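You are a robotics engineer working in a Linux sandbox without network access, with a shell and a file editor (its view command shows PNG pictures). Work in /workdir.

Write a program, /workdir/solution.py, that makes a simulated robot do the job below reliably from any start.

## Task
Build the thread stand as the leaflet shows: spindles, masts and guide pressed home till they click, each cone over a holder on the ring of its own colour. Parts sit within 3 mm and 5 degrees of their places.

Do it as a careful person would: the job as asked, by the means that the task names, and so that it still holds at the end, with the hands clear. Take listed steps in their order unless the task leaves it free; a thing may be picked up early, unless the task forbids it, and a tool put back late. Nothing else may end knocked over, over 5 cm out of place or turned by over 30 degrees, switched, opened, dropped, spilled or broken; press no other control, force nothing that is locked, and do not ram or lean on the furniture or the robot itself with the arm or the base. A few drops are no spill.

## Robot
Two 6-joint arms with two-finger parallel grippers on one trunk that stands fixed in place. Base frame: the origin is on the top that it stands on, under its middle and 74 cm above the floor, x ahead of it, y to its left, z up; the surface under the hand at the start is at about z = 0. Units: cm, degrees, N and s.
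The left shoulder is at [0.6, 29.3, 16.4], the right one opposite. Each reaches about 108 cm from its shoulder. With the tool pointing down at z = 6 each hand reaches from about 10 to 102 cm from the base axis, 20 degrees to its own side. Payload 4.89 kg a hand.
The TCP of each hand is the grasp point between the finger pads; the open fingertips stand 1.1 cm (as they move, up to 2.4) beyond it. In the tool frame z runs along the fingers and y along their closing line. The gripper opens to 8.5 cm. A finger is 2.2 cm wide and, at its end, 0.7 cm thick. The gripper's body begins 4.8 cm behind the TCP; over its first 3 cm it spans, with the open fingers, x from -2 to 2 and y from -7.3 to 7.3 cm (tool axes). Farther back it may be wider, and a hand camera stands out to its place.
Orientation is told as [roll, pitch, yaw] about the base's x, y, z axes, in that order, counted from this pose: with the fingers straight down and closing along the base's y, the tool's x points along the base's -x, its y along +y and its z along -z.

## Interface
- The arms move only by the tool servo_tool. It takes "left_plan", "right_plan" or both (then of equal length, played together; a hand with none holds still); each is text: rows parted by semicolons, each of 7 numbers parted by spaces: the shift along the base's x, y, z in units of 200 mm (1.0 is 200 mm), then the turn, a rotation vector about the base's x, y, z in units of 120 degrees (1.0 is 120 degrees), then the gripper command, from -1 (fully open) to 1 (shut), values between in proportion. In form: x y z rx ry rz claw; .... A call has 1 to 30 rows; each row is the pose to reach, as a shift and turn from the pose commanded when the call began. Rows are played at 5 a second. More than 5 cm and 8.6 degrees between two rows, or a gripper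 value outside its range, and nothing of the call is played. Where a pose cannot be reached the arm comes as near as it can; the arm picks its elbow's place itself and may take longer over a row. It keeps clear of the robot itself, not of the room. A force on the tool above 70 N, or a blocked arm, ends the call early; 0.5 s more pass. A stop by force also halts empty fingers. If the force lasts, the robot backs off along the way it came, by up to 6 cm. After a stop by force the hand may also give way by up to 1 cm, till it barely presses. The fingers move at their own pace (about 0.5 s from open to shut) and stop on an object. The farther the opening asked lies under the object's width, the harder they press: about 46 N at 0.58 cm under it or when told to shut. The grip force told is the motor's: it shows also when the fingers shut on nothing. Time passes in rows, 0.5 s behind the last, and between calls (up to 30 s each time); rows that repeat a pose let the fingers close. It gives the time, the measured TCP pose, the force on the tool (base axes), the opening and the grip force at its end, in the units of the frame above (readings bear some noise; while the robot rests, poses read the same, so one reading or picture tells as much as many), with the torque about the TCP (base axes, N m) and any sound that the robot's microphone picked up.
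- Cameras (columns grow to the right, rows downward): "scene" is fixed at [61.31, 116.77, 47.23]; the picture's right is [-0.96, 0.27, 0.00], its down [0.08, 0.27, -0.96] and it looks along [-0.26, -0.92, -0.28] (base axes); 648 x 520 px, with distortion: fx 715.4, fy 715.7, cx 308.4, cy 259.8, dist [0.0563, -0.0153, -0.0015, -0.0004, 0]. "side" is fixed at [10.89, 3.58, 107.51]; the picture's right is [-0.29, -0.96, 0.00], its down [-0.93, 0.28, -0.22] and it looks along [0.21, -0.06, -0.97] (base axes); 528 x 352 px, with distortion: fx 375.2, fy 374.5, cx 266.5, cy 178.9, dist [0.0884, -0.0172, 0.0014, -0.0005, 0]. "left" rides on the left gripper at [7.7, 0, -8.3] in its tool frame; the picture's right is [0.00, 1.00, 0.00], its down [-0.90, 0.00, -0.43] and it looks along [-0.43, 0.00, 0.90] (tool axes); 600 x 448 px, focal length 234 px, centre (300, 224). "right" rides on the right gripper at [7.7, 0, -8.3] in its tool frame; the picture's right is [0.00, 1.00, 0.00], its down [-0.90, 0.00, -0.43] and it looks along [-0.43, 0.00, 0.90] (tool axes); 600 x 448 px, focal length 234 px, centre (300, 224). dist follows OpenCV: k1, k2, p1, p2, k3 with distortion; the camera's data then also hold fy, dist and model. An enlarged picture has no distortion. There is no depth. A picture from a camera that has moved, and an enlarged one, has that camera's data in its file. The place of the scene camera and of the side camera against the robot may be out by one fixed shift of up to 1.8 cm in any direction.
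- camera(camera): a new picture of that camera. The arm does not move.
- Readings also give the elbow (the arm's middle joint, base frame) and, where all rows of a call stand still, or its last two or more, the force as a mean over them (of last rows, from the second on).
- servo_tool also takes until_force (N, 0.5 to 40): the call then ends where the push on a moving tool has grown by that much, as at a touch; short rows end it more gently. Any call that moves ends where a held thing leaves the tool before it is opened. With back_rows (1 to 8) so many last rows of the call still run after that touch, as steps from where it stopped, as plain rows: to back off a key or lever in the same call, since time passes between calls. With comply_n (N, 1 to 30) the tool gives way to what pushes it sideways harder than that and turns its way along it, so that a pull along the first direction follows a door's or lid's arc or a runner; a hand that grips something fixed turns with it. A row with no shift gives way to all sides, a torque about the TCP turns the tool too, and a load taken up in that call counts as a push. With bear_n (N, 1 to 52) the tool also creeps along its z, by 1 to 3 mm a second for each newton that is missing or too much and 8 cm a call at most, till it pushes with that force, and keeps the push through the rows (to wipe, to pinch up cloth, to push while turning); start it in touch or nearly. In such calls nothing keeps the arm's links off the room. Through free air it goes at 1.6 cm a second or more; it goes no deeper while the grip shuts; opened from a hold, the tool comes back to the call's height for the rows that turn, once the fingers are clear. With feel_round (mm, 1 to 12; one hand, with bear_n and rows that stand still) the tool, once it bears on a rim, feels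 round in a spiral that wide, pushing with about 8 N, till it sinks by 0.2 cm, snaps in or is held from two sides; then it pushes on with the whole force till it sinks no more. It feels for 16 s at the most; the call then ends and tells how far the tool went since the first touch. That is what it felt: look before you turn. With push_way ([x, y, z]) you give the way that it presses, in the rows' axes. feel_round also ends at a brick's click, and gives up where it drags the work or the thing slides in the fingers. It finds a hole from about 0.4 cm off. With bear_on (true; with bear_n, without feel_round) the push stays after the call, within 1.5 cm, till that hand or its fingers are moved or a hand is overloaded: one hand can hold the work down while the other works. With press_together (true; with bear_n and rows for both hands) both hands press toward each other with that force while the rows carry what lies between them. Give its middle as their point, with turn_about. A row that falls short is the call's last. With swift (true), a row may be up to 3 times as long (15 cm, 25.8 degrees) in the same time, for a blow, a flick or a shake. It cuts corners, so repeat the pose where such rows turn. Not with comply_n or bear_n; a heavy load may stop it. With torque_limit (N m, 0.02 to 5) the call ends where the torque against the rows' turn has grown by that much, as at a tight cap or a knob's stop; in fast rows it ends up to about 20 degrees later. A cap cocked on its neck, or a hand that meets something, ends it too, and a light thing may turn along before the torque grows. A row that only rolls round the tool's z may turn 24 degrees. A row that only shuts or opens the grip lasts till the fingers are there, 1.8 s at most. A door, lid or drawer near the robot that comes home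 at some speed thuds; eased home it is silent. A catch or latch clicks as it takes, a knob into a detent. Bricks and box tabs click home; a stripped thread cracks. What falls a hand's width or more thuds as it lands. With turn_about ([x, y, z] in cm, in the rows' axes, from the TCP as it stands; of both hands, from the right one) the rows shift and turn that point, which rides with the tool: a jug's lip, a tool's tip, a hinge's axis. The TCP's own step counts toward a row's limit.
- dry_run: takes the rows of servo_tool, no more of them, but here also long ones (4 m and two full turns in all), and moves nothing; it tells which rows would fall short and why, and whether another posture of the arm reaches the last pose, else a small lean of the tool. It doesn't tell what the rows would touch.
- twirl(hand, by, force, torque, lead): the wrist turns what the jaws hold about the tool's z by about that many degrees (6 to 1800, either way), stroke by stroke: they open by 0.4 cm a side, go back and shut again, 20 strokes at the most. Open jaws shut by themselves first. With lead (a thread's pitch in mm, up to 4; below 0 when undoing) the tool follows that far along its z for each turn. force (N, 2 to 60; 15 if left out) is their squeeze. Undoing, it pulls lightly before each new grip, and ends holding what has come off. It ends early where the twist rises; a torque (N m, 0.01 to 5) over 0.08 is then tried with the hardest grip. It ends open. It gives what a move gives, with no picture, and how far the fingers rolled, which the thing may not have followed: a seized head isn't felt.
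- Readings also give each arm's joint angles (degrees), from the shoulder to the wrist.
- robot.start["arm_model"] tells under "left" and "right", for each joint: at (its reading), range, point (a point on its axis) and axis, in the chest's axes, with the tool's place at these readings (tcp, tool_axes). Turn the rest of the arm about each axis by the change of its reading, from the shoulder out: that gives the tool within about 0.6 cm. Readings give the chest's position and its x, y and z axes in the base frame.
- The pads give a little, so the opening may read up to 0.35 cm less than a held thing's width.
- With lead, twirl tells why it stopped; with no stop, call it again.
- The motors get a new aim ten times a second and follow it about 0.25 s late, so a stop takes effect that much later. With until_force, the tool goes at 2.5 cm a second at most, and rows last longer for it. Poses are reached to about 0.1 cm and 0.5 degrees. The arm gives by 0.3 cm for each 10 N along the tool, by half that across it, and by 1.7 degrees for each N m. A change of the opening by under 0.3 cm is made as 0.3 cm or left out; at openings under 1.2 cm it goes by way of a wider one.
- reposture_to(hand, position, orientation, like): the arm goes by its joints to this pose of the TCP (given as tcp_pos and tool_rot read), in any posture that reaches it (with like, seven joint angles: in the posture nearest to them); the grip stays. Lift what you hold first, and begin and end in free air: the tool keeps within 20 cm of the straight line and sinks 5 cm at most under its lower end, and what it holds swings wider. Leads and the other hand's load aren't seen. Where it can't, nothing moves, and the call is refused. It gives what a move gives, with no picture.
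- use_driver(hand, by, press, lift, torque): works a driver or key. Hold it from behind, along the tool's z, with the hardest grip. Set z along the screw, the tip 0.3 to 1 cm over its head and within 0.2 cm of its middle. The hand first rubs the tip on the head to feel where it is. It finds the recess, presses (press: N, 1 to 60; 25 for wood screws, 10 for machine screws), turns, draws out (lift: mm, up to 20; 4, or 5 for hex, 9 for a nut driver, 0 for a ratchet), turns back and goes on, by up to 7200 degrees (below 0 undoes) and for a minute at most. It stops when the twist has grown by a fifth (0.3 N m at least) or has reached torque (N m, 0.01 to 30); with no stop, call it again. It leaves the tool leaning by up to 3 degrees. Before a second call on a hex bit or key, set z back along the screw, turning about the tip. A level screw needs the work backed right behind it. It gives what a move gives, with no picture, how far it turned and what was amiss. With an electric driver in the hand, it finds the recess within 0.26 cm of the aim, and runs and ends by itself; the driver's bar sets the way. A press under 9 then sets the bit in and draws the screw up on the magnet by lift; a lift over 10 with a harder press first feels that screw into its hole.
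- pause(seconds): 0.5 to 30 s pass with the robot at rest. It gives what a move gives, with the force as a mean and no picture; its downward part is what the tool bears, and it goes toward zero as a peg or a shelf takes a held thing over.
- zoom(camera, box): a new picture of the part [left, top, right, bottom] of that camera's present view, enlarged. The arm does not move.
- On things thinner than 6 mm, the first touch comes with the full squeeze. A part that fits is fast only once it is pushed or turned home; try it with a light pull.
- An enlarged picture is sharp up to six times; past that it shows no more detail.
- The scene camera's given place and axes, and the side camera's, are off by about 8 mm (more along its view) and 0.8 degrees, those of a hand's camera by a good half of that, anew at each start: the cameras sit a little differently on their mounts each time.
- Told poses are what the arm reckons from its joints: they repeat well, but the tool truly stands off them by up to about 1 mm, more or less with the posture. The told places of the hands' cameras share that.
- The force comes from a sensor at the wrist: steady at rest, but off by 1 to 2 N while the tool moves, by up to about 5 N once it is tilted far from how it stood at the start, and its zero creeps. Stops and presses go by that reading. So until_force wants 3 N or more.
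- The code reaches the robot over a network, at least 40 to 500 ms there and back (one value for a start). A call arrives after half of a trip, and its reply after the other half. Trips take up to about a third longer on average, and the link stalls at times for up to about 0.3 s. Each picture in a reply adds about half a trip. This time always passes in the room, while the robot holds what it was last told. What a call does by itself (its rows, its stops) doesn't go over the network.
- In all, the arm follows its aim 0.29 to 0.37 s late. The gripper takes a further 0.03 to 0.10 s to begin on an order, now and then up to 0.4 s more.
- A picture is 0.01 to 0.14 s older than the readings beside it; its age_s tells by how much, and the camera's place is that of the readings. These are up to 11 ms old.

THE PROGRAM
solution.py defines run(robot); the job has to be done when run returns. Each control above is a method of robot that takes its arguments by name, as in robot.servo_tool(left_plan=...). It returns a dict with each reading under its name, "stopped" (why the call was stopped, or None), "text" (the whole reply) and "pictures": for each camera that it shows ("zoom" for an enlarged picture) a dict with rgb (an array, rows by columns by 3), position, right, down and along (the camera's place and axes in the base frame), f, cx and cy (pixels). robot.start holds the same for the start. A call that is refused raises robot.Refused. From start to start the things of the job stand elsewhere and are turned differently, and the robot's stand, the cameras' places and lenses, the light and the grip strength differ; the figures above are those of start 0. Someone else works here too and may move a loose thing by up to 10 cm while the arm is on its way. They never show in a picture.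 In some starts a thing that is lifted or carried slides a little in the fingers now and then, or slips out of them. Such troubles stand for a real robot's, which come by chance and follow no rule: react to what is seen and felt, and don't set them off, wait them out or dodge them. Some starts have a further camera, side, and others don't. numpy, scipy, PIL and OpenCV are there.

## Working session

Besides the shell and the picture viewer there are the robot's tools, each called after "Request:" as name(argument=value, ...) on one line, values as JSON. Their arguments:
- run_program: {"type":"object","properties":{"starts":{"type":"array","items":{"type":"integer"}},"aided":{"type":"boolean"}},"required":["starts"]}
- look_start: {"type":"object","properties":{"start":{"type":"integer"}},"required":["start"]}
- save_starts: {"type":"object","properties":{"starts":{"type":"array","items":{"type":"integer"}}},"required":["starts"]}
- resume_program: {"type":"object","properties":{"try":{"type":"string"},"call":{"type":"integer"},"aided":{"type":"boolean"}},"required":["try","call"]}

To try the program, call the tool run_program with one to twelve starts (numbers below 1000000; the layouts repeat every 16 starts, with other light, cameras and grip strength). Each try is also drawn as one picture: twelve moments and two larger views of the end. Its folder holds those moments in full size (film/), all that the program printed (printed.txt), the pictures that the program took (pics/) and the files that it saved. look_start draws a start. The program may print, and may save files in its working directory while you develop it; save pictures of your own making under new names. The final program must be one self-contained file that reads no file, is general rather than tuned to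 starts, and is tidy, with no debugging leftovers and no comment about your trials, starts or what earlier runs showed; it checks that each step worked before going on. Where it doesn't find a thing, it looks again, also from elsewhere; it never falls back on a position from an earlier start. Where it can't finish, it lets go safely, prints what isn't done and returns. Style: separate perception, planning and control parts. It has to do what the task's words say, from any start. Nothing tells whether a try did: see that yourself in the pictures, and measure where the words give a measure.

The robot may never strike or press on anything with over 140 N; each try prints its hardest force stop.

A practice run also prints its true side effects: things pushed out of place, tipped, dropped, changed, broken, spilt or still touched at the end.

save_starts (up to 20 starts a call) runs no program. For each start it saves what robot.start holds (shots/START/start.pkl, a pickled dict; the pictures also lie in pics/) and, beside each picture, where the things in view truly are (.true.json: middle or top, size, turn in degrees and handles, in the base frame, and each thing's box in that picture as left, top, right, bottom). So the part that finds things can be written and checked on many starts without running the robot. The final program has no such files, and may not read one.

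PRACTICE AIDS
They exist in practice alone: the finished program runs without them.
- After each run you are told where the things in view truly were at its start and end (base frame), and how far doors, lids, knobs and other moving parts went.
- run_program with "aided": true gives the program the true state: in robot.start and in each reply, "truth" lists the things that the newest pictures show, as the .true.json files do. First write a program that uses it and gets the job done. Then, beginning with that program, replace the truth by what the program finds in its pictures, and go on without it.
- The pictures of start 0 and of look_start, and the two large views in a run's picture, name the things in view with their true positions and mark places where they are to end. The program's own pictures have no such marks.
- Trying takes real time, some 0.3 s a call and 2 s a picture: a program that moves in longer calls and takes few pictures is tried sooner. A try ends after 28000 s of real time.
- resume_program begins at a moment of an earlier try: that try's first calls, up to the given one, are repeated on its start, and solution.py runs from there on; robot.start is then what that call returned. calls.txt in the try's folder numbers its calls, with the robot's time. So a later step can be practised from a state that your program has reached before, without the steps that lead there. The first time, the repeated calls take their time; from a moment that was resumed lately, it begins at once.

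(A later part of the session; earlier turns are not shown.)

Request:
run_program(starts=[0,1,3,8,9,10,13,15], aided=true)

```text
start 0: the program ran to its end; ended at 1083 s after 657 calls; force stops 0; side effects: stand riser is still touched; stand cone yellow was dropped, not set down; stand cone red was dropped, not set down; stand cone green was dropped, not set down; picture: runs/010_start0/film.png
truly, at the start (base frame, cm): thread stand base middle [26.5, -4.4, 1.8], turned -23.0 degrees; cone holder middle [8.4, -21.3, 1.8], turned 81.0 degrees; thread cone middle [44.0, -7.1, 5.1], turned 35.0 degrees; cone holder middle [28.7, -33.5, 2.6], turned 144.0 degrees; thread cone middle [38.9, 40.0, 5.6], turned 120.0 degrees; cone holder middle [18.8, -41.6, 2.2], turned 33.0 degrees; thread cone middle [35.7, 21.4, 5.9], turned 170.0 degrees; cone holder middle [27.2, -45.8, 2.6], turned 110.0 degrees; thread cone middle [53.4, 23.3, 5.6], turned -102.0 degrees; spindle middle [34.5, -24.6, 4.9], turned 90.0 degrees; spindle middle [34.5, -31.2, 4.9], turned 90.0 degrees; spindle middle [34.5, -37.8, 4.9], turned 90.0 degrees; spindle middle [34.5, -44.4, 4.9], turned 90.0 degrees; thick mast middle [44.0, -29.0, 7.0], turned -90.0 degrees; thin mast middle [44.0, -40.0, 6.7], turned -90.0 degrees; thread guide middle [8.1, 23.0, 1.6], turned -91.0 degrees
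truly, at the end (base frame, cm): thread stand base middle [26.4, -4.4, 1.8], turned -21.0 degrees; cone holder middle [20.2, -7.1, 4.4], turned 14.0 degrees; thread cone middle [20.2, -7.0, 6.5], turned 19.0 degrees; cone holder middle [32.6, -1.6, 4.4], turned -113.0 degrees; thread cone middle [29.1, -10.7, 6.5], turned 124.0 degrees; cone holder middle [29.1, -10.6, 4.4], turned 40.0 degrees; thread cone middle [32.5, -1.7, 6.5], turned -180.0 degrees; cone holder middle [23.6, 1.8, 4.4], turned 128.0 degrees; thread cone middle [23.7, 1.9, 6.5], turned 0.0 degrees; spindle middle [23.7, 1.8, 5.5], turned 86.0 degrees; spindle middle [20.2, -7.1, 5.5], turned -171.0 degrees; spindle middle [29.1, -10.6, 5.5], turned 135.0 degrees; spindle middle [32.6, -1.7, 5.5], turned 119.0 degrees; thick mast middle [26.4, -4.4, 7.6], turned -112.0 degrees; thin mast middle [26.2, -4.4, 19.3], turned -109.0 degrees; thread guide middle [8.1, 23.0, 1.6], turned -91.0 degrees
FAILED thin mast the thin mast could not be set
Stopped: there is no room to put it down.
VERDICT filled 13/15 worst 0.13 bad []
END calls 656 t 1083.2 real 1825

start 1: the program ran to its end; ended at 816 s after 577 calls; force stops 0; side effects: none; picture: runs/010_start1/film.png
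truly, at the start (base frame, cm): thread stand base middle [27.7, 0.9, 1.8], turned -77.0 degrees; cone holder middle [28.9, -15.5, 2.6], turned -34.0 degrees; thread cone middle [39.9, 17.9, 5.9], turned -37.0 degrees; cone holder middle [26.8, -27.6, 2.6], turned 85.0 degrees; thread cone middle [34.5, 45.3, 5.6], turned -60.0 degrees; cone holder middle [18.5, -31.6, 2.3], turned -109.0 degrees; thread cone middle [38.9, 29.1, 5.9], turned -37.0 degrees; cone holder middle [18.4, -18.1, 2.3], turned -18.0 degrees; thread cone middle [45.6, 40.5, 5.9], turned 91.0 degrees; spindle middle [33.8, -19.3, 4.9], turned 90.0 degrees; spindle middle [33.8, -25.9, 4.9], turned 90.0 degrees; spindle middle [33.9, -32.5, 4.9], turned 90.0 degrees; spindle middle [33.9, -39.1, 4.9], turned 90.0 degrees; thick mast middle [43.3, -23.7, 7.0], turned -90.0 degrees; thin mast middle [43.4, -34.7, 6.7], turned -90.0 degrees; thread guide middle [11.4, 26.9, 1.6], turned 28.0 degrees
truly, at the end (base frame, cm): thread stand base middle [27.7, 0.9, 1.8], turned -77.0 degrees; cone holder middle [31.2, 6.6, 4.4], turned -31.0 degrees; thread cone middle [21.9, 4.5, 6.5], turned -12.0 degrees; cone holder middle [52.0, -2.9, 1.6], turned 160.0 degrees; thread cone middle [34.5, 45.3, 5.6], turned -60.0 degrees; cone holder middle [18.5, -31.6, 2.3], turned -109.0 degrees; thread cone middle [38.9, 29.1, 5.9], turned -37.0 degrees; cone holder middle [21.9, 4.4, 4.4], turned -17.0 degrees; thread cone middle [31.2, 6.7, 6.5], turned 89.0 degrees; spindle middle [31.2, 6.6, 5.5], turned 73.0 degrees; spindle middle [21.9, 4.4, 5.5], turned 130.0 degrees; spindle middle [26.0, -2.8, 1.8], turned -103.0 degrees; spindle middle [33.9, -39.1, 4.9], turned 90.0 degrees; thick mast middle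 [27.7, 0.9, 7.6], turned -77.0 degrees; thin mast middle [24.2, -9.6, 0.7], turned 0.0 degrees; thread guide middle [11.4, 26.9, 1.6], turned 28.0 degrees
FAILED spindle on the yellow ring the spindle on the yellow ring could not be set
FAILED spindle on the blue ring the spindle on the blue ring could not be set
FAILED thin mast the thin mast could not be set
The thread stand is built.
VERDICT filled 7/15 worst 0.10 bad []
END calls 576 t 815.4 real 979

start 3: the program ran to its end; ended at 915 s after 635 calls; force stops 0; side effects: stand cone yellow was dropped, not set down; stand cone green was dropped, not set down; stand cone blue was dropped, not set down; picture: runs/010_start3/film.png
truly, at the start (base frame, cm): thread stand base middle [28.4, 4.1, 1.8], turned 142.0 degrees; cone holder middle [23.0, -11.5, 2.6], turned -170.0 degrees; thread cone middle [45.6, 24.8, 5.9], turned -6.0 degrees; cone holder middle [16.7, -19.8, 1.8], turned 168.0 degrees; thread cone middle [34.3, 35.8, 5.9], turned -13.0 degrees; cone holder middle [24.2, -26.3, 2.6], turned -143.0 degrees; thread cone middle [45.1, 48.8, 5.9], turned -109.0 degrees; cone holder middle [18.6, -34.8, 2.2], turned 37.0 degrees; thread cone middle [44.2, 34.9, 5.9], turned 7.0 degrees; spindle middle [34.5, -14.6, 4.9], turned 90.0 degrees; spindle middle [34.5, -21.2, 4.9], turned 90.0 degrees; spindle middle [34.5, -27.8, 4.9], turned 90.0 degrees; spindle middle [34.5, -34.4, 4.9], turned 90.0 degrees; thick mast middle [44.0, -19.0, 7.0], turned -90.0 degrees; thin mast middle [44.0, -30.0, 6.7], turned -90.0 degrees; thread guide middle [21.1, 37.8, 2.4], turned 171.0 degrees
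truly, at the end (base frame, cm): thread stand base middle [28.4, 4.1, 1.8], turned 142.0 degrees; cone holder middle [27.6, 10.9, 4.4], turned 153.0 degrees; thread cone middle [45.6, 24.8, 5.9], turned -6.0 degrees; cone holder middle [29.2, -2.6, 4.4], turned -155.0 degrees; thread cone middle [27.7, 11.0, 6.5], turned -76.0 degrees; cone holder middle [21.6, 3.4, 4.4], turned -174.0 degrees; thread cone middle [21.5, 3.3, 6.5], turned 158.0 degrees; cone holder middle [18.6, -34.8, 2.2], turned 36.0 degrees; thread cone middle [29.1, -2.7, 6.5], turned 125.0 degrees; spindle middle [52.9, 2.1, 0.4], turned 180.0 degrees; spindle middle [27.6, 10.9, 5.5], turned 85.0 degrees; spindle middle [29.1, -2.6, 5.5], turned 100.0 degrees; spindle middle [21.6, 3.3, 5.5], turned 99.0 degrees; thick mast middle [28.4, 4.1, 7.6], turned -128.0 degrees; thin mast middle [28.4, 4.1, 17.3], turned -128.0 degrees; thread guide middle [28.4, 4.1, 23.4], turned 142.0 degrees
FAILED spindle on the red ring the spindle on the red ring could not be set
The thread stand is built.
VERDICT filled 12/15 worst 0.18 bad []
END calls 634 t 914.2 real 1145

start 8: the program ran to its end; ended at 768 s after 588 calls; force stops 4, the hardest at 104 N; side effects: none; picture: runs/010_start8/film.png
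truly, at the start (base frame, cm): thread stand base middle [30.4, -0.6, 1.8], turned -82.0 degrees; cone holder middle [18.5, -41.9, 2.2], turned 41.0 degrees; thread cone middle [46.6, 4.0, 5.1], turned -64.0 degrees; cone holder middle [24.1, -27.7, 2.6], turned -10.0 degrees; thread cone middle [33.4, 17.8, 5.9], turned 81.0 degrees; cone holder middle [17.5, -27.4, 1.8], turned -129.0 degrees; thread cone middle [47.2, 40.0, 5.9], turned -8.0 degrees; cone holder middle [28.3, -37.9, 2.6], turned 110.0 degrees; thread cone middle [38.6, 27.6, 5.9], turned -35.0 degrees; spindle middle [34.5, -19.6, 4.9], turned 90.0 degrees; spindle middle [34.5, -26.2, 4.9], turned 90.0 degrees; spindle middle [34.5, -32.8, 4.9], turned 90.0 degrees; spindle middle [34.5, -39.4, 4.9], turned 90.0 degrees; thick mast middle [44.0, -24.0, 7.0], turned -90.0 degrees; thin mast middle [44.0, -35.0, 6.7], turned -90.0 degrees; thread guide middle [21.9, 33.0, 2.4], turned 35.0 degrees
truly, at the end (base frame, cm): thread stand base middle [31.2, 1.9, 1.8], turned -65.0 degrees; cone holder middle [37.5, -0.4, 4.4], turned -171.0 degrees; thread cone middle [24.9, 4.1, 6.5], turned -26.0 degrees; cone holder middle [24.8, 4.2, 4.4], turned -20.0 degrees; thread cone middle [29.0, -4.4, 6.5], turned 138.0 degrees; cone holder middle [28.9, -4.5, 4.4], turned 177.0 degrees; thread cone middle [37.6, -0.3, 6.5], turned -28.0 degrees; cone holder middle [33.4, 8.3, 4.4], turned 152.0 degrees; thread cone middle [33.4, 8.4, 6.5], turned -2.0 degrees; spindle middle [33.5, 8.2, 5.5], turned 96.0 degrees; spindle middle [24.8, 4.2, 5.5], turned 102.0 degrees; spindle middle [28.8, -4.5, 5.5], turned 117.0 degrees; spindle middle [37.5, -0.5, 5.5], turned 134.0 degrees; thick mast middle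 [31.2, 1.9, 7.6], turned -66.0 degrees; thin mast middle [31.2, 1.9, 17.3], turned -66.0 degrees; thread guide middle [31.2, 2.0, 23.9], turned 114.0 degrees
FAILED guide the guide could not be set
The thread stand is built.
VERDICT filled 14/15 worst 2.13 bad ['spindle on the green ring 1.95 0', 'spindle on the red ring 2.01 0', 'spindle on the yellow ring 1.92 0', 'spind
END calls 587 t 768.0 real 1020

start 9: the program ran to its end; ended at 1097 s after 689 calls; force stops 0; side effects: none; picture: runs/010_start9/film.png
truly, at the start (base frame, cm): thread stand base middle [25.8, -1.0, 1.8], turned -172.0 degrees; cone holder middle [20.5, -16.5, 2.6], turned 148.0 degrees; thread cone middle [41.7, 17.8, 5.9], turned 49.0 degrees; cone holder middle [28.5, -30.8, 2.6], turned -132.0 degrees; thread cone middle [45.5, 43.8, 5.9], turned -151.0 degrees; cone holder middle [16.8, -32.3, 1.8], turned 111.0 degrees; thread cone middle [35.0, 43.0, 5.9], turned 75.0 degrees; cone holder middle [28.0, -37.5, 2.6], turned 48.0 degrees; thread cone middle [34.1, 28.6, 5.9], turned 8.0 degrees; spindle middle [34.5, -19.6, 4.9], turned 90.0 degrees; spindle middle [34.5, -26.2, 4.9], turned 90.0 degrees; spindle middle [34.5, -32.8, 4.9], turned 90.0 degrees; spindle middle [34.5, -39.4, 4.9], turned 90.0 degrees; thick mast middle [44.0, -24.0, 7.0], turned -90.0 degrees; thin mast middle [44.0, -35.0, 6.7], turned -90.0 degrees; thread guide middle [19.6, 33.7, 2.4], turned 58.0 degrees
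truly, at the end (base frame, cm): thread stand base middle [25.8, -1.0, 1.8], turned -172.0 degrees; cone holder middle [29.9, 4.5, 4.4], turned 125.0 degrees; thread cone middle [29.9, 4.4, 6.5], turned 83.0 degrees; cone holder middle [31.2, -5.1, 4.4], turned -57.0 degrees; thread cone middle [20.3, 3.2, 6.5], turned 84.0 degrees; cone holder middle [21.8, -6.4, 4.4], turned -128.0 degrees; thread cone middle [21.8, -6.5, 6.5], turned 68.0 degrees; cone holder middle [20.3, 3.1, 4.4], turned 72.0 degrees; thread cone middle [31.1, -5.1, 6.5], turned -2.0 degrees; spindle middle [29.9, 4.4, 5.5], turned 81.0 degrees; spindle middle [31.2, -5.1, 5.5], turned 31.0 degrees; spindle middle [20.4, 3.1, 5.5], turned 101.0 degrees; spindle middle [21.7, -6.4, 5.5], turned 103.0 degrees; thick mast middle [25.8, -1.0, 7.6], turned 7.0 degrees; thin mast middle [25.8, -1.0, 17.3], turned -172.0 degrees; thread guide middle [28.0, 23.9, 2.4], turned 78.0 degrees
FAILED guide the guide could not be set
The thread stand is built.
VERDICT filled 14/15 worst 0.15 bad []
END calls 688 t 1096.6 real 1904

start 10: the program ran to its end; ended at 729 s after 648 calls; force stops 0; side effects: none; picture: runs/010_start10/film.png
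truly, at the start (base frame, cm): thread stand base middle [27.1, 0.5, 1.8], turned -1.0 degrees; cone holder middle [29.2, -15.2, 2.6], turned -57.0 degrees; thread cone middle [36.0, 18.5, 5.9], turned 90.0 degrees; cone holder middle [17.4, -30.8, 1.8], turned -106.0 degrees; thread cone middle [32.5, 33.3, 5.9], turned 44.0 degrees; cone holder middle [24.6, -27.4, 2.6], turned -109.0 degrees; thread cone middle [41.5, 35.1, 5.9], turned 90.0 degrees; cone holder middle [30.5, -40.3, 2.6], turned 99.0 degrees; thread cone middle [44.5, 23.8, 5.9], turned 90.0 degrees; spindle middle [34.5, -19.6, 4.9], turned 90.0 degrees; spindle middle [34.5, -26.2, 4.9], turned 90.0 degrees; spindle middle [34.5, -32.8, 4.9], turned 90.0 degrees; spindle middle [34.5, -39.4, 4.9], turned 90.0 degrees; thick mast middle [44.0, -24.0, 7.0], turned -90.0 degrees; thin mast middle [44.0, -35.0, 6.7], turned -90.0 degrees; thread guide middle [19.4, 25.6, 2.2], turned -5.0 degrees
truly, at the end (base frame, cm): thread stand base middle [27.1, 0.5, 1.8], turned -1.0 degrees; cone holder middle [32.0, 5.3, 4.4], turned -86.0 degrees; thread cone middle [36.0, 18.5, 5.9], turned 90.0 degrees; cone holder middle [17.4, -30.8, 1.8], turned -106.0 degrees; thread cone middle [32.5, 33.3, 5.9], turned 44.0 degrees; cone holder middle [24.6, -27.4, 2.6], turned -109.0 degrees; thread cone middle [32.0, 5.2, 6.5], turned 90.0 degrees; cone holder middle [30.5, -40.3, 2.6], turned 99.0 degrees; thread cone middle [44.5, 23.8, 5.9], turned 90.0 degrees; spindle middle [32.0, 5.2, 5.5], turned 72.0 degrees; spindle middle [25.0, -4.2, 1.8], turned 58.0 degrees; spindle middle [34.5, -32.8, 4.9], turned 90.0 degrees; spindle middle [34.5, -39.4, 4.9], turned 90.0 degrees; thick mast middle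 [27.1, 0.5, 7.6], turned -91.0 degrees; thin mast middle [38.4, -5.4, 0.7], turned -91.0 degrees; thread guide middle [19.4, 25.6, 2.2], turned -5.0 degrees
FAILED spindle on the green ring the spindle on the green ring could not be set
FAILED spindle on the red ring the spindle on the red ring could not be set
FAILED spindle on the yellow ring the spindle on the yellow ring could not be set
FAILED thin mast the thin mast could not be set
The thread stand is built.
VERDICT filled 4/15 worst 0.08 bad []
END calls 647 t 728.6 real 945

start 13: the program ran to its end; ended at 835 s after 763 calls; force stops 0; side effects: none; picture: runs/010_start13/film.png
truly, at the start (base frame, cm): thread stand base middle [29.2, 0.1, 1.8], turned 28.0 degrees; cone holder middle [18.8, -18.2, 2.2], turned -88.0 degrees; thread cone middle [46.8, 7.8, 5.1], turned -55.0 degrees; cone holder middle [18.8, -32.1, 2.2], turned 64.0 degrees; thread cone middle [43.0, 35.4, 5.9], turned -152.0 degrees; cone holder middle [28.2, -33.4, 2.6], turned 117.0 degrees; thread cone middle [39.8, 24.5, 5.9], turned 118.0 degrees; cone holder middle [30.7, -27.5, 2.6], turned 3.0 degrees; thread cone middle [53.8, 37.6, 5.6], turned -60.0 degrees; spindle middle [34.5, -19.6, 4.9], turned 90.0 degrees; spindle middle [34.5, -26.2, 4.9], turned 90.0 degrees; spindle middle [34.5, -32.8, 4.9], turned 90.0 degrees; spindle middle [34.5, -39.4, 4.9], turned 90.0 degrees; thick mast middle [44.0, -24.0, 7.0], turned -90.0 degrees; thin mast middle [44.0, -35.0, 6.7], turned -90.0 degrees; thread guide middle [14.2, 23.8, 1.6], turned 114.0 degrees
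truly, at the end (base frame, cm): thread stand base middle [29.2, 0.1, 1.8], turned 28.0 degrees; cone holder middle [22.8, 2.1, 4.4], turned -83.0 degrees; thread cone middle [46.8, 7.8, 5.1], turned -55.0 degrees; cone holder middle [18.8, -32.1, 2.2], turned 64.0 degrees; thread cone middle [43.0, 35.4, 5.9], turned -152.0 degrees; cone holder middle [31.2, 6.6, 4.4], turned 123.0 degrees; thread cone middle [31.2, 6.5, 6.5], turned 167.0 degrees; cone holder middle [34.1, -11.0, 1.6], turned 107.0 degrees; thread cone middle [22.9, 2.1, 6.5], turned -69.0 degrees; spindle middle [31.2, 6.6, 5.5], turned 72.0 degrees; spindle middle [22.7, 2.1, 5.5], turned -80.0 degrees; spindle middle [29.4, -14.1, 0.4], turned -90.0 degrees; spindle middle [21.3, -5.8, 1.4], turned 115.0 degrees; thick mast middle [29.2, 0.1, 7.6], turned -64.0 degrees; thin mast middle [31.6, -1.6, 7.3], turned -55.0 degrees; thread guide middle [14.2, 23.8, 1.6], turned 114.0 degrees
FAILED spindle on the red ring the spindle on the red ring could not be set
FAILED spindle on the yellow ring search failed
FAILED thin mast search failed
The thread stand is built.
VERDICT filled 7/15 worst 0.18 bad []
END calls 762 t 835.0 real 1062

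start 15: the program ran to its end; ended at 570 s after 375 calls; force stops 3, the hardest at 87 N; side effects: none; picture: runs/010_start15/film.png
truly, at the start (base frame, cm): thread stand base middle [35.5, -14.2, 1.8], turned -179.0 degrees; cone holder middle [26.4, -50.5, 2.6], turned 156.0 degrees; thread cone middle [35.9, 2.9, 5.9], turned 48.0 degrees; cone holder middle [21.8, -43.5, 2.6], turned -180.0 degrees; thread cone middle [33.2, 21.6, 5.9], turned -158.0 degrees; cone holder middle [29.2, -43.9, 2.6], turned 57.0 degrees; thread cone middle [36.5, 33.8, 5.6], turned -171.0 degrees; cone holder middle [8.8, -22.3, 1.8], turned 158.0 degrees; thread cone middle [40.7, 11.6, 5.9], turned 95.0 degrees; spindle middle [34.5, -29.6, 4.9], turned 90.0 degrees; spindle middle [34.5, -36.2, 4.9], turned 90.0 degrees; spindle middle [34.5, -42.8, 4.9], turned 90.0 degrees; spindle middle [34.5, -49.4, 4.9], turned 90.0 degrees; thick mast middle [44.0, -34.0, 7.0], turned -90.0 degrees; thin mast middle [44.0, -45.0, 6.7], turned -90.0 degrees; thread guide middle [14.3, 19.3, 1.6], turned 36.0 degrees
truly, at the end (base frame, cm): thread stand base middle [35.7, -14.8, 1.8], turned 179.0 degrees; cone holder middle [40.5, -10.1, 4.4], turned -97.0 degrees; thread cone middle [40.6, -10.2, 6.5], turned 94.0 degrees; cone holder middle [21.8, -43.5, 2.6], turned -180.0 degrees; thread cone middle [33.2, 21.6, 5.9], turned -158.0 degrees; cone holder middle [29.2, -43.9, 2.6], turned 57.0 degrees; thread cone middle [36.5, 33.8, 5.6], turned -171.0 degrees; cone holder middle [8.8, -22.3, 1.8], turned 158.0 degrees; thread cone middle [40.7, 11.6, 5.9], turned 95.0 degrees; spindle middle [40.6, -10.1, 5.5], turned 102.0 degrees; spindle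 middle [34.5, -36.2, 4.9], turned 90.0 degrees; spindle middle [34.5, -42.8, 4.9], turned 90.0 degrees; spindle middle [32.6, -16.7, 1.8], turned -162.0 degrees; thick mast middle [35.7, -14.8, 7.6], turned -92.0 degrees; thin mast middle [35.7, -14.8, 17.3], turned -92.0 degrees; thread guide middle [35.7, -14.8, 23.5], turned 83.0 degrees
FAILED spindle on the yellow ring the spindle on the yellow ring could not be set
FAILED spindle on the blue ring the spindle on the blue ring could not be set
FAILED spindle on the green ring the spindle on the green ring could not be set
FAILED guide the guide could not be set
The thread stand is built.
VERDICT filled 5/15 worst 0.14 bad []
END calls 374 t 569.4 real 824
```

```bash
cd /workdir; for s in 0 1 3 8 9 10 13 15; do echo "---- $s"; grep -E "DROP|RECOVERED|^[a-zA-Z]" runs/010_start$s/log.txt | sed -E 's/ on the [a-z]+ ring//g' | cut -c1-190 | uniq -c | sed -E 's/^ +1 //' | grep -v -E "VERDICT|END|is built"; done
```

```text
---- 0
  #163 DROP spindle from [20.21 -7.14 10.74] base [26.45 -4.45] -> [('spindle', [20.2, -7.0, 5.6], 0)]
  RECOVERED spindle
  #190 DROP spindle from [ 29.04 -10.66  10.15] base [26.45 -4.46] -> [('spindle', [29.1, -10.7, 5.6], 0)]
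spindle: it does not go onto its seat
  RECOVERED spindle
  #240 DROP cone holder from [ 31.84 -14.08  17.04] base [26.45 -4.54] -> [('cone holder', [32.7, -17.2, 1.6], 97)]
cone holder: it has slipped from the fingers
  RECOVERED cone holder
cone holder: the right arm fell short of a pose
  #341 DROP cone holder from [23.87 16.34  5.71] base [26.48 -4.54] -> [('cone holder', [23.4, 16.2, 2.4], 97)]
cone holder: it has slipped from the fingers
cone holder: stopped in row 3 (right hand): the held thing left the tool; the commanded pose is now the measured one
  RECOVERED cone holder
  #399 DROP thick mast from [26.35 -4.48 15.67] base [26.46 -4.54] -> [('thick mast', [26.5, -4.5, 7.7], 0)]
thick mast: it does not go onto its seat
  RECOVERED thick mast
  #436 DROP cone from [23.92  1.77 21.69] base [26.48 -4.54] -> [('thread cone', [43.8, 11.6, 3.1], 95)]
cone: it has slipped from the fingers
  RECOVERED cone
  #500 DROP cone from [20.27 -7.09 20.18] base [26.38 -4.44] -> [('thread cone', [20.2, -7.0, 6.5], 0)]
cone: it has slipped from the fingers
  RECOVERED cone
  #524 DROP cone from [ 29.07 -10.61  21.76] base [26.38 -4.44] -> [('thread cone', [39.9, -8.4, 2.3], 96)]
cone: it has slipped from the fingers
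  RECOVERED cone
  #611 DROP thin mast from [26.32 -4.41 24.48] base [26.4  -4.48] -> [('thin mast', [26.4, -4.4, 17.4], 0)]
      3 thin mast: it does not go onto its seat
      3 thin mast: the right arm fell short of a pose
FAILED thin mast the thin mast could not be set
Stopped: there is no room to put it down.
---- 1
  #100 DROP spindle from [21.94  4.3  15.26] base [27.71  0.8 ] -> [('spindle', [22.0, 4.2, 5.6], 4)]
spindle: it has slipped from the fingers
  RECOVERED spindle
  #165 DROP spindle from [23.82 -4.92 10.39] base [27.66  0.85] -> [('spindle', [24.1, -4.9, 5.6], 0)]
spindle: it does not go onto its seat
spindle: it is no longer where it was seen
      3 spindle: neither hand can get at it
FAILED spindle the spindle could not be set
      6 spindle: neither hand can get at it
FAILED spindle the spindle could not be set
cone holder: it is no longer where it was seen
  #239 DROP cone holder from [34.23 -7.47 17.15] base [27.65  0.85] -> [('cone holder', [52.0, -2.9, 1.6], 97)]
cone holder: it has slipped from the fingers
  RECOVERED cone holder
  #349 DROP cone from [31.27  6.66 17.88] base [27.68  0.83] -> [('thread cone', [31.2, 6.7, 6.5], 0)]
cone: it has slipped from the fingers
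  RECOVERED cone
cone: it cannot be made out in the fingers
  #415 DROP cone from [22.32  4.34 17.38] base [27.68  0.86] -> [('thread cone', [21.9, 4.5, 6.5], 0)]
cone: it has slipped from the fingers
  RECOVERED cone
  #437 DROP thin mast from [27.7   0.88 27.05] base [27.68  0.86] -> [('thin mast', [27.1, -11.9, 0.7], 89)]
      2 thin mast: it has slipped from the fingers
      4 thin mast: neither hand can get at it
FAILED thin mast the thin mast could not be set
---- 3
  #113 DROP spindle from [ 34.53 -14.58  19.91] base [28.39  4.15] -> [('spindle', [34.9, -14.3, 4.9], 9)]
spindle: it has slipped from the fingers
  RECOVERED spindle
  #194 DROP spindle from [36.35 -3.61 19.81] base [28.42  4.18] -> [('spindle', [52.9, 2.1, 0.4], 90)]
spindle: it has slipped from the fingers
spindle: the fingers shut to 0.0 cm, which is not its width
      4 spindle: neither hand can get at it
FAILED spindle the spindle could not be set
  #304 DROP cone holder from [21.62  3.37 13.79] base [28.39  4.16] -> [('cone holder', [21.6, 3.4, 4.4], 0)]
cone holder: it has slipped from the fingers
  RECOVERED cone holder
  #337 DROP cone holder from [29.29 -2.5  13.81] base [28.43  4.17] -> [('cone holder', [29.2, -2.6, 4.4], 0)]
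cone holder: it has slipped from the fingers
  RECOVERED cone holder
  #359 DROP thick mast from [28.46  4.2  18.15] base [28.43  4.17] -> [('thick mast', [28.4, 4.1, 7.7], 0)]
thick mast: it has slipped from the fingers
  RECOVERED thick mast
  #422 DROP cone from [33.85 23.71 21.7 ] base [28.39  4.17] -> [('thread cone', [35.1, 30.5, 5.9], 0)]
cone: it has slipped from the fingers
  RECOVERED cone
  #469 DROP cone from [21.77  3.49 25.8 ] base [28.41  4.17] -> [('thread cone', [13.6, 28.5, 2.3], 96)]
cone: it has slipped from the fingers
  RECOVERED cone
  #519 DROP cone from [40.52 12.51 25.8 ] base [28.42  4.17] -> [('thread cone', [44.3, 2.9, 2.3], 96)]
cone: it has slipped from the fingers
  RECOVERED cone
  #600 DROP guide from [28.97 31.84 20.32] base [28.4   4.16] -> [('thread guide', [27.2, 24.7, 2.4], 0)]
guide: it has slipped from the fingers
  RECOVERED guide
---- 8
cone holder: it is no longer where it was seen
cone holder: the right arm fell short of a pose
  #267 DROP cone holder from [ 34.94 -19.41  16.62] base [30.42 -0.55] -> [('cone holder', [29.5, -24.8, 2.4], 97)]
cone holder: it has slipped from the fingers
  RECOVERED cone holder
  #316 DROP thick mast from [30.42 -0.66 18.19] base [30.38 -0.58] -> [('thick mast', [30.4, -0.6, 7.7], 0)]
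thick mast: it has slipped from the fingers
  RECOVERED thick mast
  #477 DROP thin mast from [30.28 -0.69 27.16] base [30.38 -0.55] -> [('thin mast', [30.4, -0.6, 17.4], 0)]
thin mast: it has slipped from the fingers
thin mast: stopped in row 3 (right hand): the force on the tool passed its limit at 104 N (the readings are from after the stop); the commanded pose is now the measured one
  RECOVERED thin mast
  #520 DROP guide from [30.53 -0.57 27.62] base [30.4  -0.58] -> [('thread guide', [30.4, -0.6, 23.5], 0)]
guide: it has slipped from the fingers
      2 guide: the right arm fell short of a pose
guide: stopped in row 3 (right hand): the force on the tool passed its limit at 76 N (the readings are from after the stop); the commanded pose is now the measured one
guide: stopped in row 1 (right hand): the force on the tool passed its limit at 75 N (the readings are from after the stop); the commanded pose is now the measured one
guide: stopped in row 1 (right hand): the force on the tool passed its limit at 77 N (the readings are from after the stop); the commanded pose is now the measured one
FAILED guide the guide could not be set
---- 9
  #103 DROP spindle from [ 34.32 -20.62  19.83] base [25.79 -1.03] -> [('spindle', [34.9, -25.9, 4.9], 8)]
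spindle: it has slipped from the fingers
  RECOVERED spindle
  #214 DROP cone holder from [20.34  3.03 17.15] base [25.77 -1.04] -> [('cone holder', [17.7, -26.2, 1.6], 97)]
cone holder: it has slipped from the fingers
  RECOVERED cone holder
  #300 DROP cone holder from [29.6  -7.32 16.75] base [25.74 -1.03] -> [('cone holder', [32.0, -12.1, 1.6], 97)]
cone holder: it has slipped from the fingers
  RECOVERED cone holder
  #349 DROP thick mast from [25.79 -1.06 18.18] base [25.76 -0.99] -> [('thick mast', [25.8, -1.0, 7.7], 0)]
thick mast: it has slipped from the fingers
  RECOVERED thick mast
  #434 DROP cone from [27.01  6.58 25.85] base [25.76 -1.01] -> [('thread cone', [38.8, 19.6, 3.1], 95)]
cone: it has slipped from the fingers
  RECOVERED cone
  #535 DROP thin mast from [ 43.48 -28.37  23.68] base [25.75 -1.  ] -> [('thin mast', [51.6, -35.6, 1.4], 83)]
thin mast: it has slipped from the fingers
  RECOVERED thin mast
  #584 DROP guide from [30.13 13.26 26.84] base [25.79 -1.  ] -> [('thread guide', [28.9, 9.7, 1.6], 180)]
guide: it has slipped from the fingers
      5 guide: it does not go onto its seat
FAILED guide the guide could not be set
---- 10
  #106 DROP spindle from [25.15  2.74 19.89] base [27.11  0.6 ] -> [('spindle', [25.0, -4.2, 1.8], 90)]
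spindle: it has slipped from the fingers
      3 spindle: the fingers shut to 0.0 cm, which is not its width
      2 spindle: neither hand can get at it
FAILED spindle the spindle could not be set
      6 spindle: neither hand can get at it
FAILED spindle the spindle could not be set
      6 spindle: neither hand can get at it
FAILED spindle the spindle could not be set
  #467 DROP thin mast from [34.96 -7.19 26.02] base [27.08  0.54] -> [('thin mast', [38.4, -5.4, 0.7], 89)]
thin mast: it has slipped from the fingers
      5 thin mast: neither hand can get at it
FAILED thin mast the thin mast could not be set
---- 13
  #98 DROP spindle from [22.8   2.17 12.8 ] base [29.21  0.13] -> [('spindle', [22.7, 2.2, 5.6], 0)]
spindle: it has slipped from the fingers
  RECOVERED spindle
  #165 DROP spindle from [27.07 -6.35 10.21] base [29.2   0.15] -> [('spindle', [27.2, -6.4, 5.6], 0)]
spindle: it does not go onto its seat
      2 spindle: it is no longer where it was seen
spindle: the fingers shut to 0.0 cm, which is not its width
FAILED spindle the spindle could not be set
      3 spindle: the fingers shut to 0.0 cm, which is not its width
spindle: it is no longer where it was seen
FAILED spindle search failed
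  #360 DROP cone holder from [35.09 -4.33 17.21] base [29.17  0.14] -> [('cone holder', [34.1, -11.0, 1.6], 97)]
cone holder: it has slipped from the fingers
  RECOVERED cone holder
  #464 DROP cone from [31.18  6.52 17.59] base [29.17  0.08] -> [('thread cone', [31.2, 6.5, 6.5], 0)]
cone: it has slipped from the fingers
  RECOVERED cone
  #490 DROP cone from [22.74  2.08 18.15] base [29.19  0.08] -> [('thread cone', [22.9, 2.1, 6.5], 0)]
cone: it has slipped from the fingers
  RECOVERED cone
  #512 DROP thin mast from [29.21  0.03 26.98] base [29.19  0.08] -> [('thin mast', [31.6, -1.6, 7.3], 10)]
thin mast: it has slipped from the fingers
FAILED thin mast search failed
---- 15
  #139 DROP spindle from [30.66 -9.47 19.73] base [ 35.37 -14.18] -> [('spindle', [31.7, -16.7, 1.8], 90)]
spindle: it has slipped from the fingers
spindle: the fingers shut to 0.0 cm, which is not its width
      4 spindle: neither hand can get at it
FAILED spindle the spindle could not be set
      6 spindle: neither hand can get at it
FAILED spindle the spindle could not be set
      6 spindle: neither hand can get at it
FAILED spindle the spindle could not be set
  #180 DROP cone holder from [40.24 -9.29 14.62] base [ 35.35 -14.17] -> [('cone holder', [40.2, -9.3, 4.4], 0)]
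cone holder: it has slipped from the fingers
  RECOVERED cone holder
  #202 DROP thick mast from [ 35.34 -14.26  18.12] base [ 35.35 -14.17] -> [('thick mast', [35.5, -14.2, 7.7], 0)]
thick mast: it has slipped from the fingers
  RECOVERED thick mast
  #301 DROP thin mast from [ 35.36 -14.17  24.46] base [ 35.35 -14.15] -> [('thin mast', [35.5, -14.2, 17.4], 0)]
      2 thin mast: it does not go onto its seat
thin mast: stopped in row 1 (right hand): the force on the tool passed its limit at 78 N (the readings are from after the stop); the commanded pose is now the measured one
  RECOVERED thin mast
  #360 DROP guide from [ 35.57 -14.81  27.52] base [ 35.51 -14.7 ] -> [('thread guide', [35.6, -14.8, 23.5], 0)]
guide: it has slipped from the fingers
guide: stopped in row 3 (left hand): the held thing left the tool; the commanded pose is now the measured one
guide: the right arm fell short of a pose
guide: stopped in row 1 (right hand): the force on the tool passed its limit at 83 N (the readings are from after the stop); the commanded pose is now the measured one
guide: the right arm fell short of a pose
guide: stopped in row 1 (right hand): the force on the tool passed its limit at 87 N (the readings are from after the stop); the commanded pose is now the measured one
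FAILED guide the guide could not be set
```

```bash
cd /workdir && show(){ awk -v a=$2 -v b=$3 '{ if (match($0,/#[0-9]+/)) n=substr($0,RSTART+1,RLENGTH-1)+0; if (n>=a && n<=b) print }' runs/$1/log.txt | grep -v "locate_stand" | cut -c1-230; }; declare -f show > dev/show.sh; show 010_start3 194 222; show 010_start10 106 150; echo; grep -h -o -E "#[0-9]+ (left|right) .*(out of reach).*" runs/010_*/log.txt | sed -E "s/F \[.*can': //" | cut -c1-170 | head -24
```

```text
  #194 DROP spindle from [36.35 -3.61 19.81] base [28.42  4.18] -> [('spindle', [52.9, 2.1, 0.4], 90)]
spindle on the red ring: it has slipped from the fingers
  #200 recognise spindle/1 at [ 34.35 -15.01   0.9 ] sup 0.33 
  #201 recognise spindle/1 at [28.28  5.1   2.3 ] sup 0.41 [29.94  7.15  2.69] tilt 83.2 ERR [ 2.34 -3.75 -2.81] true tilt 0
  #202 recognise spindle/1 at [27.88  9.65  2.3 ] sup 0.10 
  #203 recognise spindle/0 at [ 34.38 -21.44   1.6 ] sup 0.38 
  #204 recognise spindle/0 at [ 34.38 -14.95   1.6 ] sup 0.22 
  #205 recognise spindle/0 at [ 51.83 -14.55   1.6 ] sup 0.04 
  #207 recognise spindle/1 at [ 34.35 -28.73   0.9 ] sup 0.31 
  #208 recognise spindle/1 at [ 34.35 -35.59   0.9 ] sup 0.23 
  #209 recognise spindle/1 at [28.08  5.1   2.3 ] sup 0.47 [30.    7.14  2.82] tilt 86.2 ERR [ 2.4  -3.76 -2.68] true tilt 0
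  #210 recognise spindle/0 at [ 34.38 -27.94   1.6 ] sup 0.36 
  #211 recognise spindle/0 at [ 34.38 -34.63   1.6 ] sup 0.24 
  #212 recognise spindle/0 at [55.68 15.07  1.6 ] sup 0.31 
  #216 recognise spindle/1 at [35.05  5.09  2.3 ] sup 0.24 
  #217 recognise spindle/1 at [29.58 -7.28  0.9 ] sup 0.20 
  #218 recognise spindle/1 at [23.72 18.02  0.9 ] sup 0.42 [26.92 17.88  1.31] tilt 97.5 ERR [-0.68  6.98 -4.19] true tilt 0
  #219 recognise spindle/0 at [23.34 16.99  1.6 ] sup 0.20 
  #220 recognise spindle/0 at [45.91 18.21  1.6 ] sup 0.28 
  #221 recognise spindle/0 at [42.86 18.01  1.6 ] sup 0.42 [42.24 19.6   4.75] tilt 22.3 ERR [14.64  8.7  -0.75] true tilt 0
  #106 DROP spindle from [25.15  2.74 19.89] base [27.11  0.6 ] -> [('spindle', [25.0, -4.2, 1.8], 90)]
spindle on the green ring: it has slipped from the fingers
  #113 recognise spindle/2 at [22.41  5.49  1.42] sup 0.00 
  #114 recognise spindle/1 at [31.92 -4.52  2.3 ] sup 0.34 
  #115 recognise spindle/1 at [22.03 -4.32  2.3 ] sup 0.29 
  #116 recognise spindle/1 at [22.42 -2.94  2.3 ] sup 0.56 [25.02 -3.97  2.53] tilt 83.2 ERR [0.02 0.23 0.73] true tilt 90
  #118 recognise spindle/1 at [67.17 32.29  0.9 ] sup 0.35 
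  #119 recognise spindle/1 at [28.16 -5.91  2.3 ] sup 0.45 [24.89 -3.87  2.52] tilt 68.2 ERR [-0.11  0.33  0.72] true tilt 90
  #120 recognise spindle/1 at [19.82 23.98  0.9 ] sup 0.40 
  #121 recognise spindle/0 at [ 33.32 -43.64   1.6 ] sup 0.06 
  #122 recognise spindle/0 at [ 19.53 -31.27   1.6 ] sup 0.20 
  #126 recognise spindle/2 at [22.41  5.49  1.42] sup 0.21 
  #127 recognise spindle/1 at [31.75 -4.52  2.3 ] sup 0.23 
  #128 recognise spindle/1 at [22.07 -4.32  2.3 ] sup 0.30 
  #129 recognise spindle/1 at [22.27  5.36  2.3 ] sup 0.25 
  #130 recognise spindle/0 at [ 34.1 -19.4   1.6] sup 0.15 
  #131 recognise spindle/0 at [ -2.89 -14.12   1.6 ] sup 0.07 
  #132 recognise spindle/0 at [ 41.82 -12.7    1.6 ] sup 0.04 
  #134 recognise spindle/1 at [22.27  5.36  2.3 ] sup 0.25 
  #135 recognise spindle/1 at [31.75 -4.52  2.3 ] sup 0.23 
  #136 recognise spindle/1 at [22.07 -4.32  2.3 ] sup 0.30 
  #137 recognise spindle/0 at [ 34.51 -26.52   1.6 ] sup 0.35 
  #138 recognise spindle/0 at [ 34.3 -31.8   1.6] sup 0.53 [ 34.46 -32.66   4.93] tilt 1.9 ERR [-0.04  0.14  0.03] true tilt 0
  #139 recognise spindle/0 at [ 34.1 -38.1   1.6] sup 0.41 [ 34.47 -39.3    4.9 ] tilt 2.1 ERR [-0.03  0.1   0.  ] true tilt 0
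  #144 recognise spindle/2 at [22.41  5.49  1.42] sup 0.20 
  #145 recognise spindle/1 at [22.01 -4.13  2.3 ] sup 0.28 
  #146 recognise spindle/1 at [22.21  5.57  2.3 ] sup 0.23 
  #147 recognise spindle/1 at [31.51 -4.33  2.3 ] sup 0.34 
  #148 recognise spindle/0 at [ 39.96 -13.61   1.6 ] sup 0.05 
  #150 recognise spindle/1 at [22.01 -4.13  2.3 ] sup 0.30 

#307 right {}  [18.83, -41.67, 3.95] "row 1 (row 1: the arm would meet the robot's body; short by 0.9 cm and 0.0 degrees)"}
#308 right {}  [18.82, -41.67, 4.12] "row 1 (row 1: the arm would meet the robot's body; short by 2.1 cm and 0.0 degrees)"}
#261 right {}  [18.62, -41.95, 3.69] "row 1 (row 1: the arm would meet the robot's body; short by 1.1 cm and 0.0 degrees)"}
#262 right {}  [18.62, -41.95, 3.68] "row 1 (row 1: the arm would meet the robot's body; short by 2.4 cm and 0.0 degrees)"}
```

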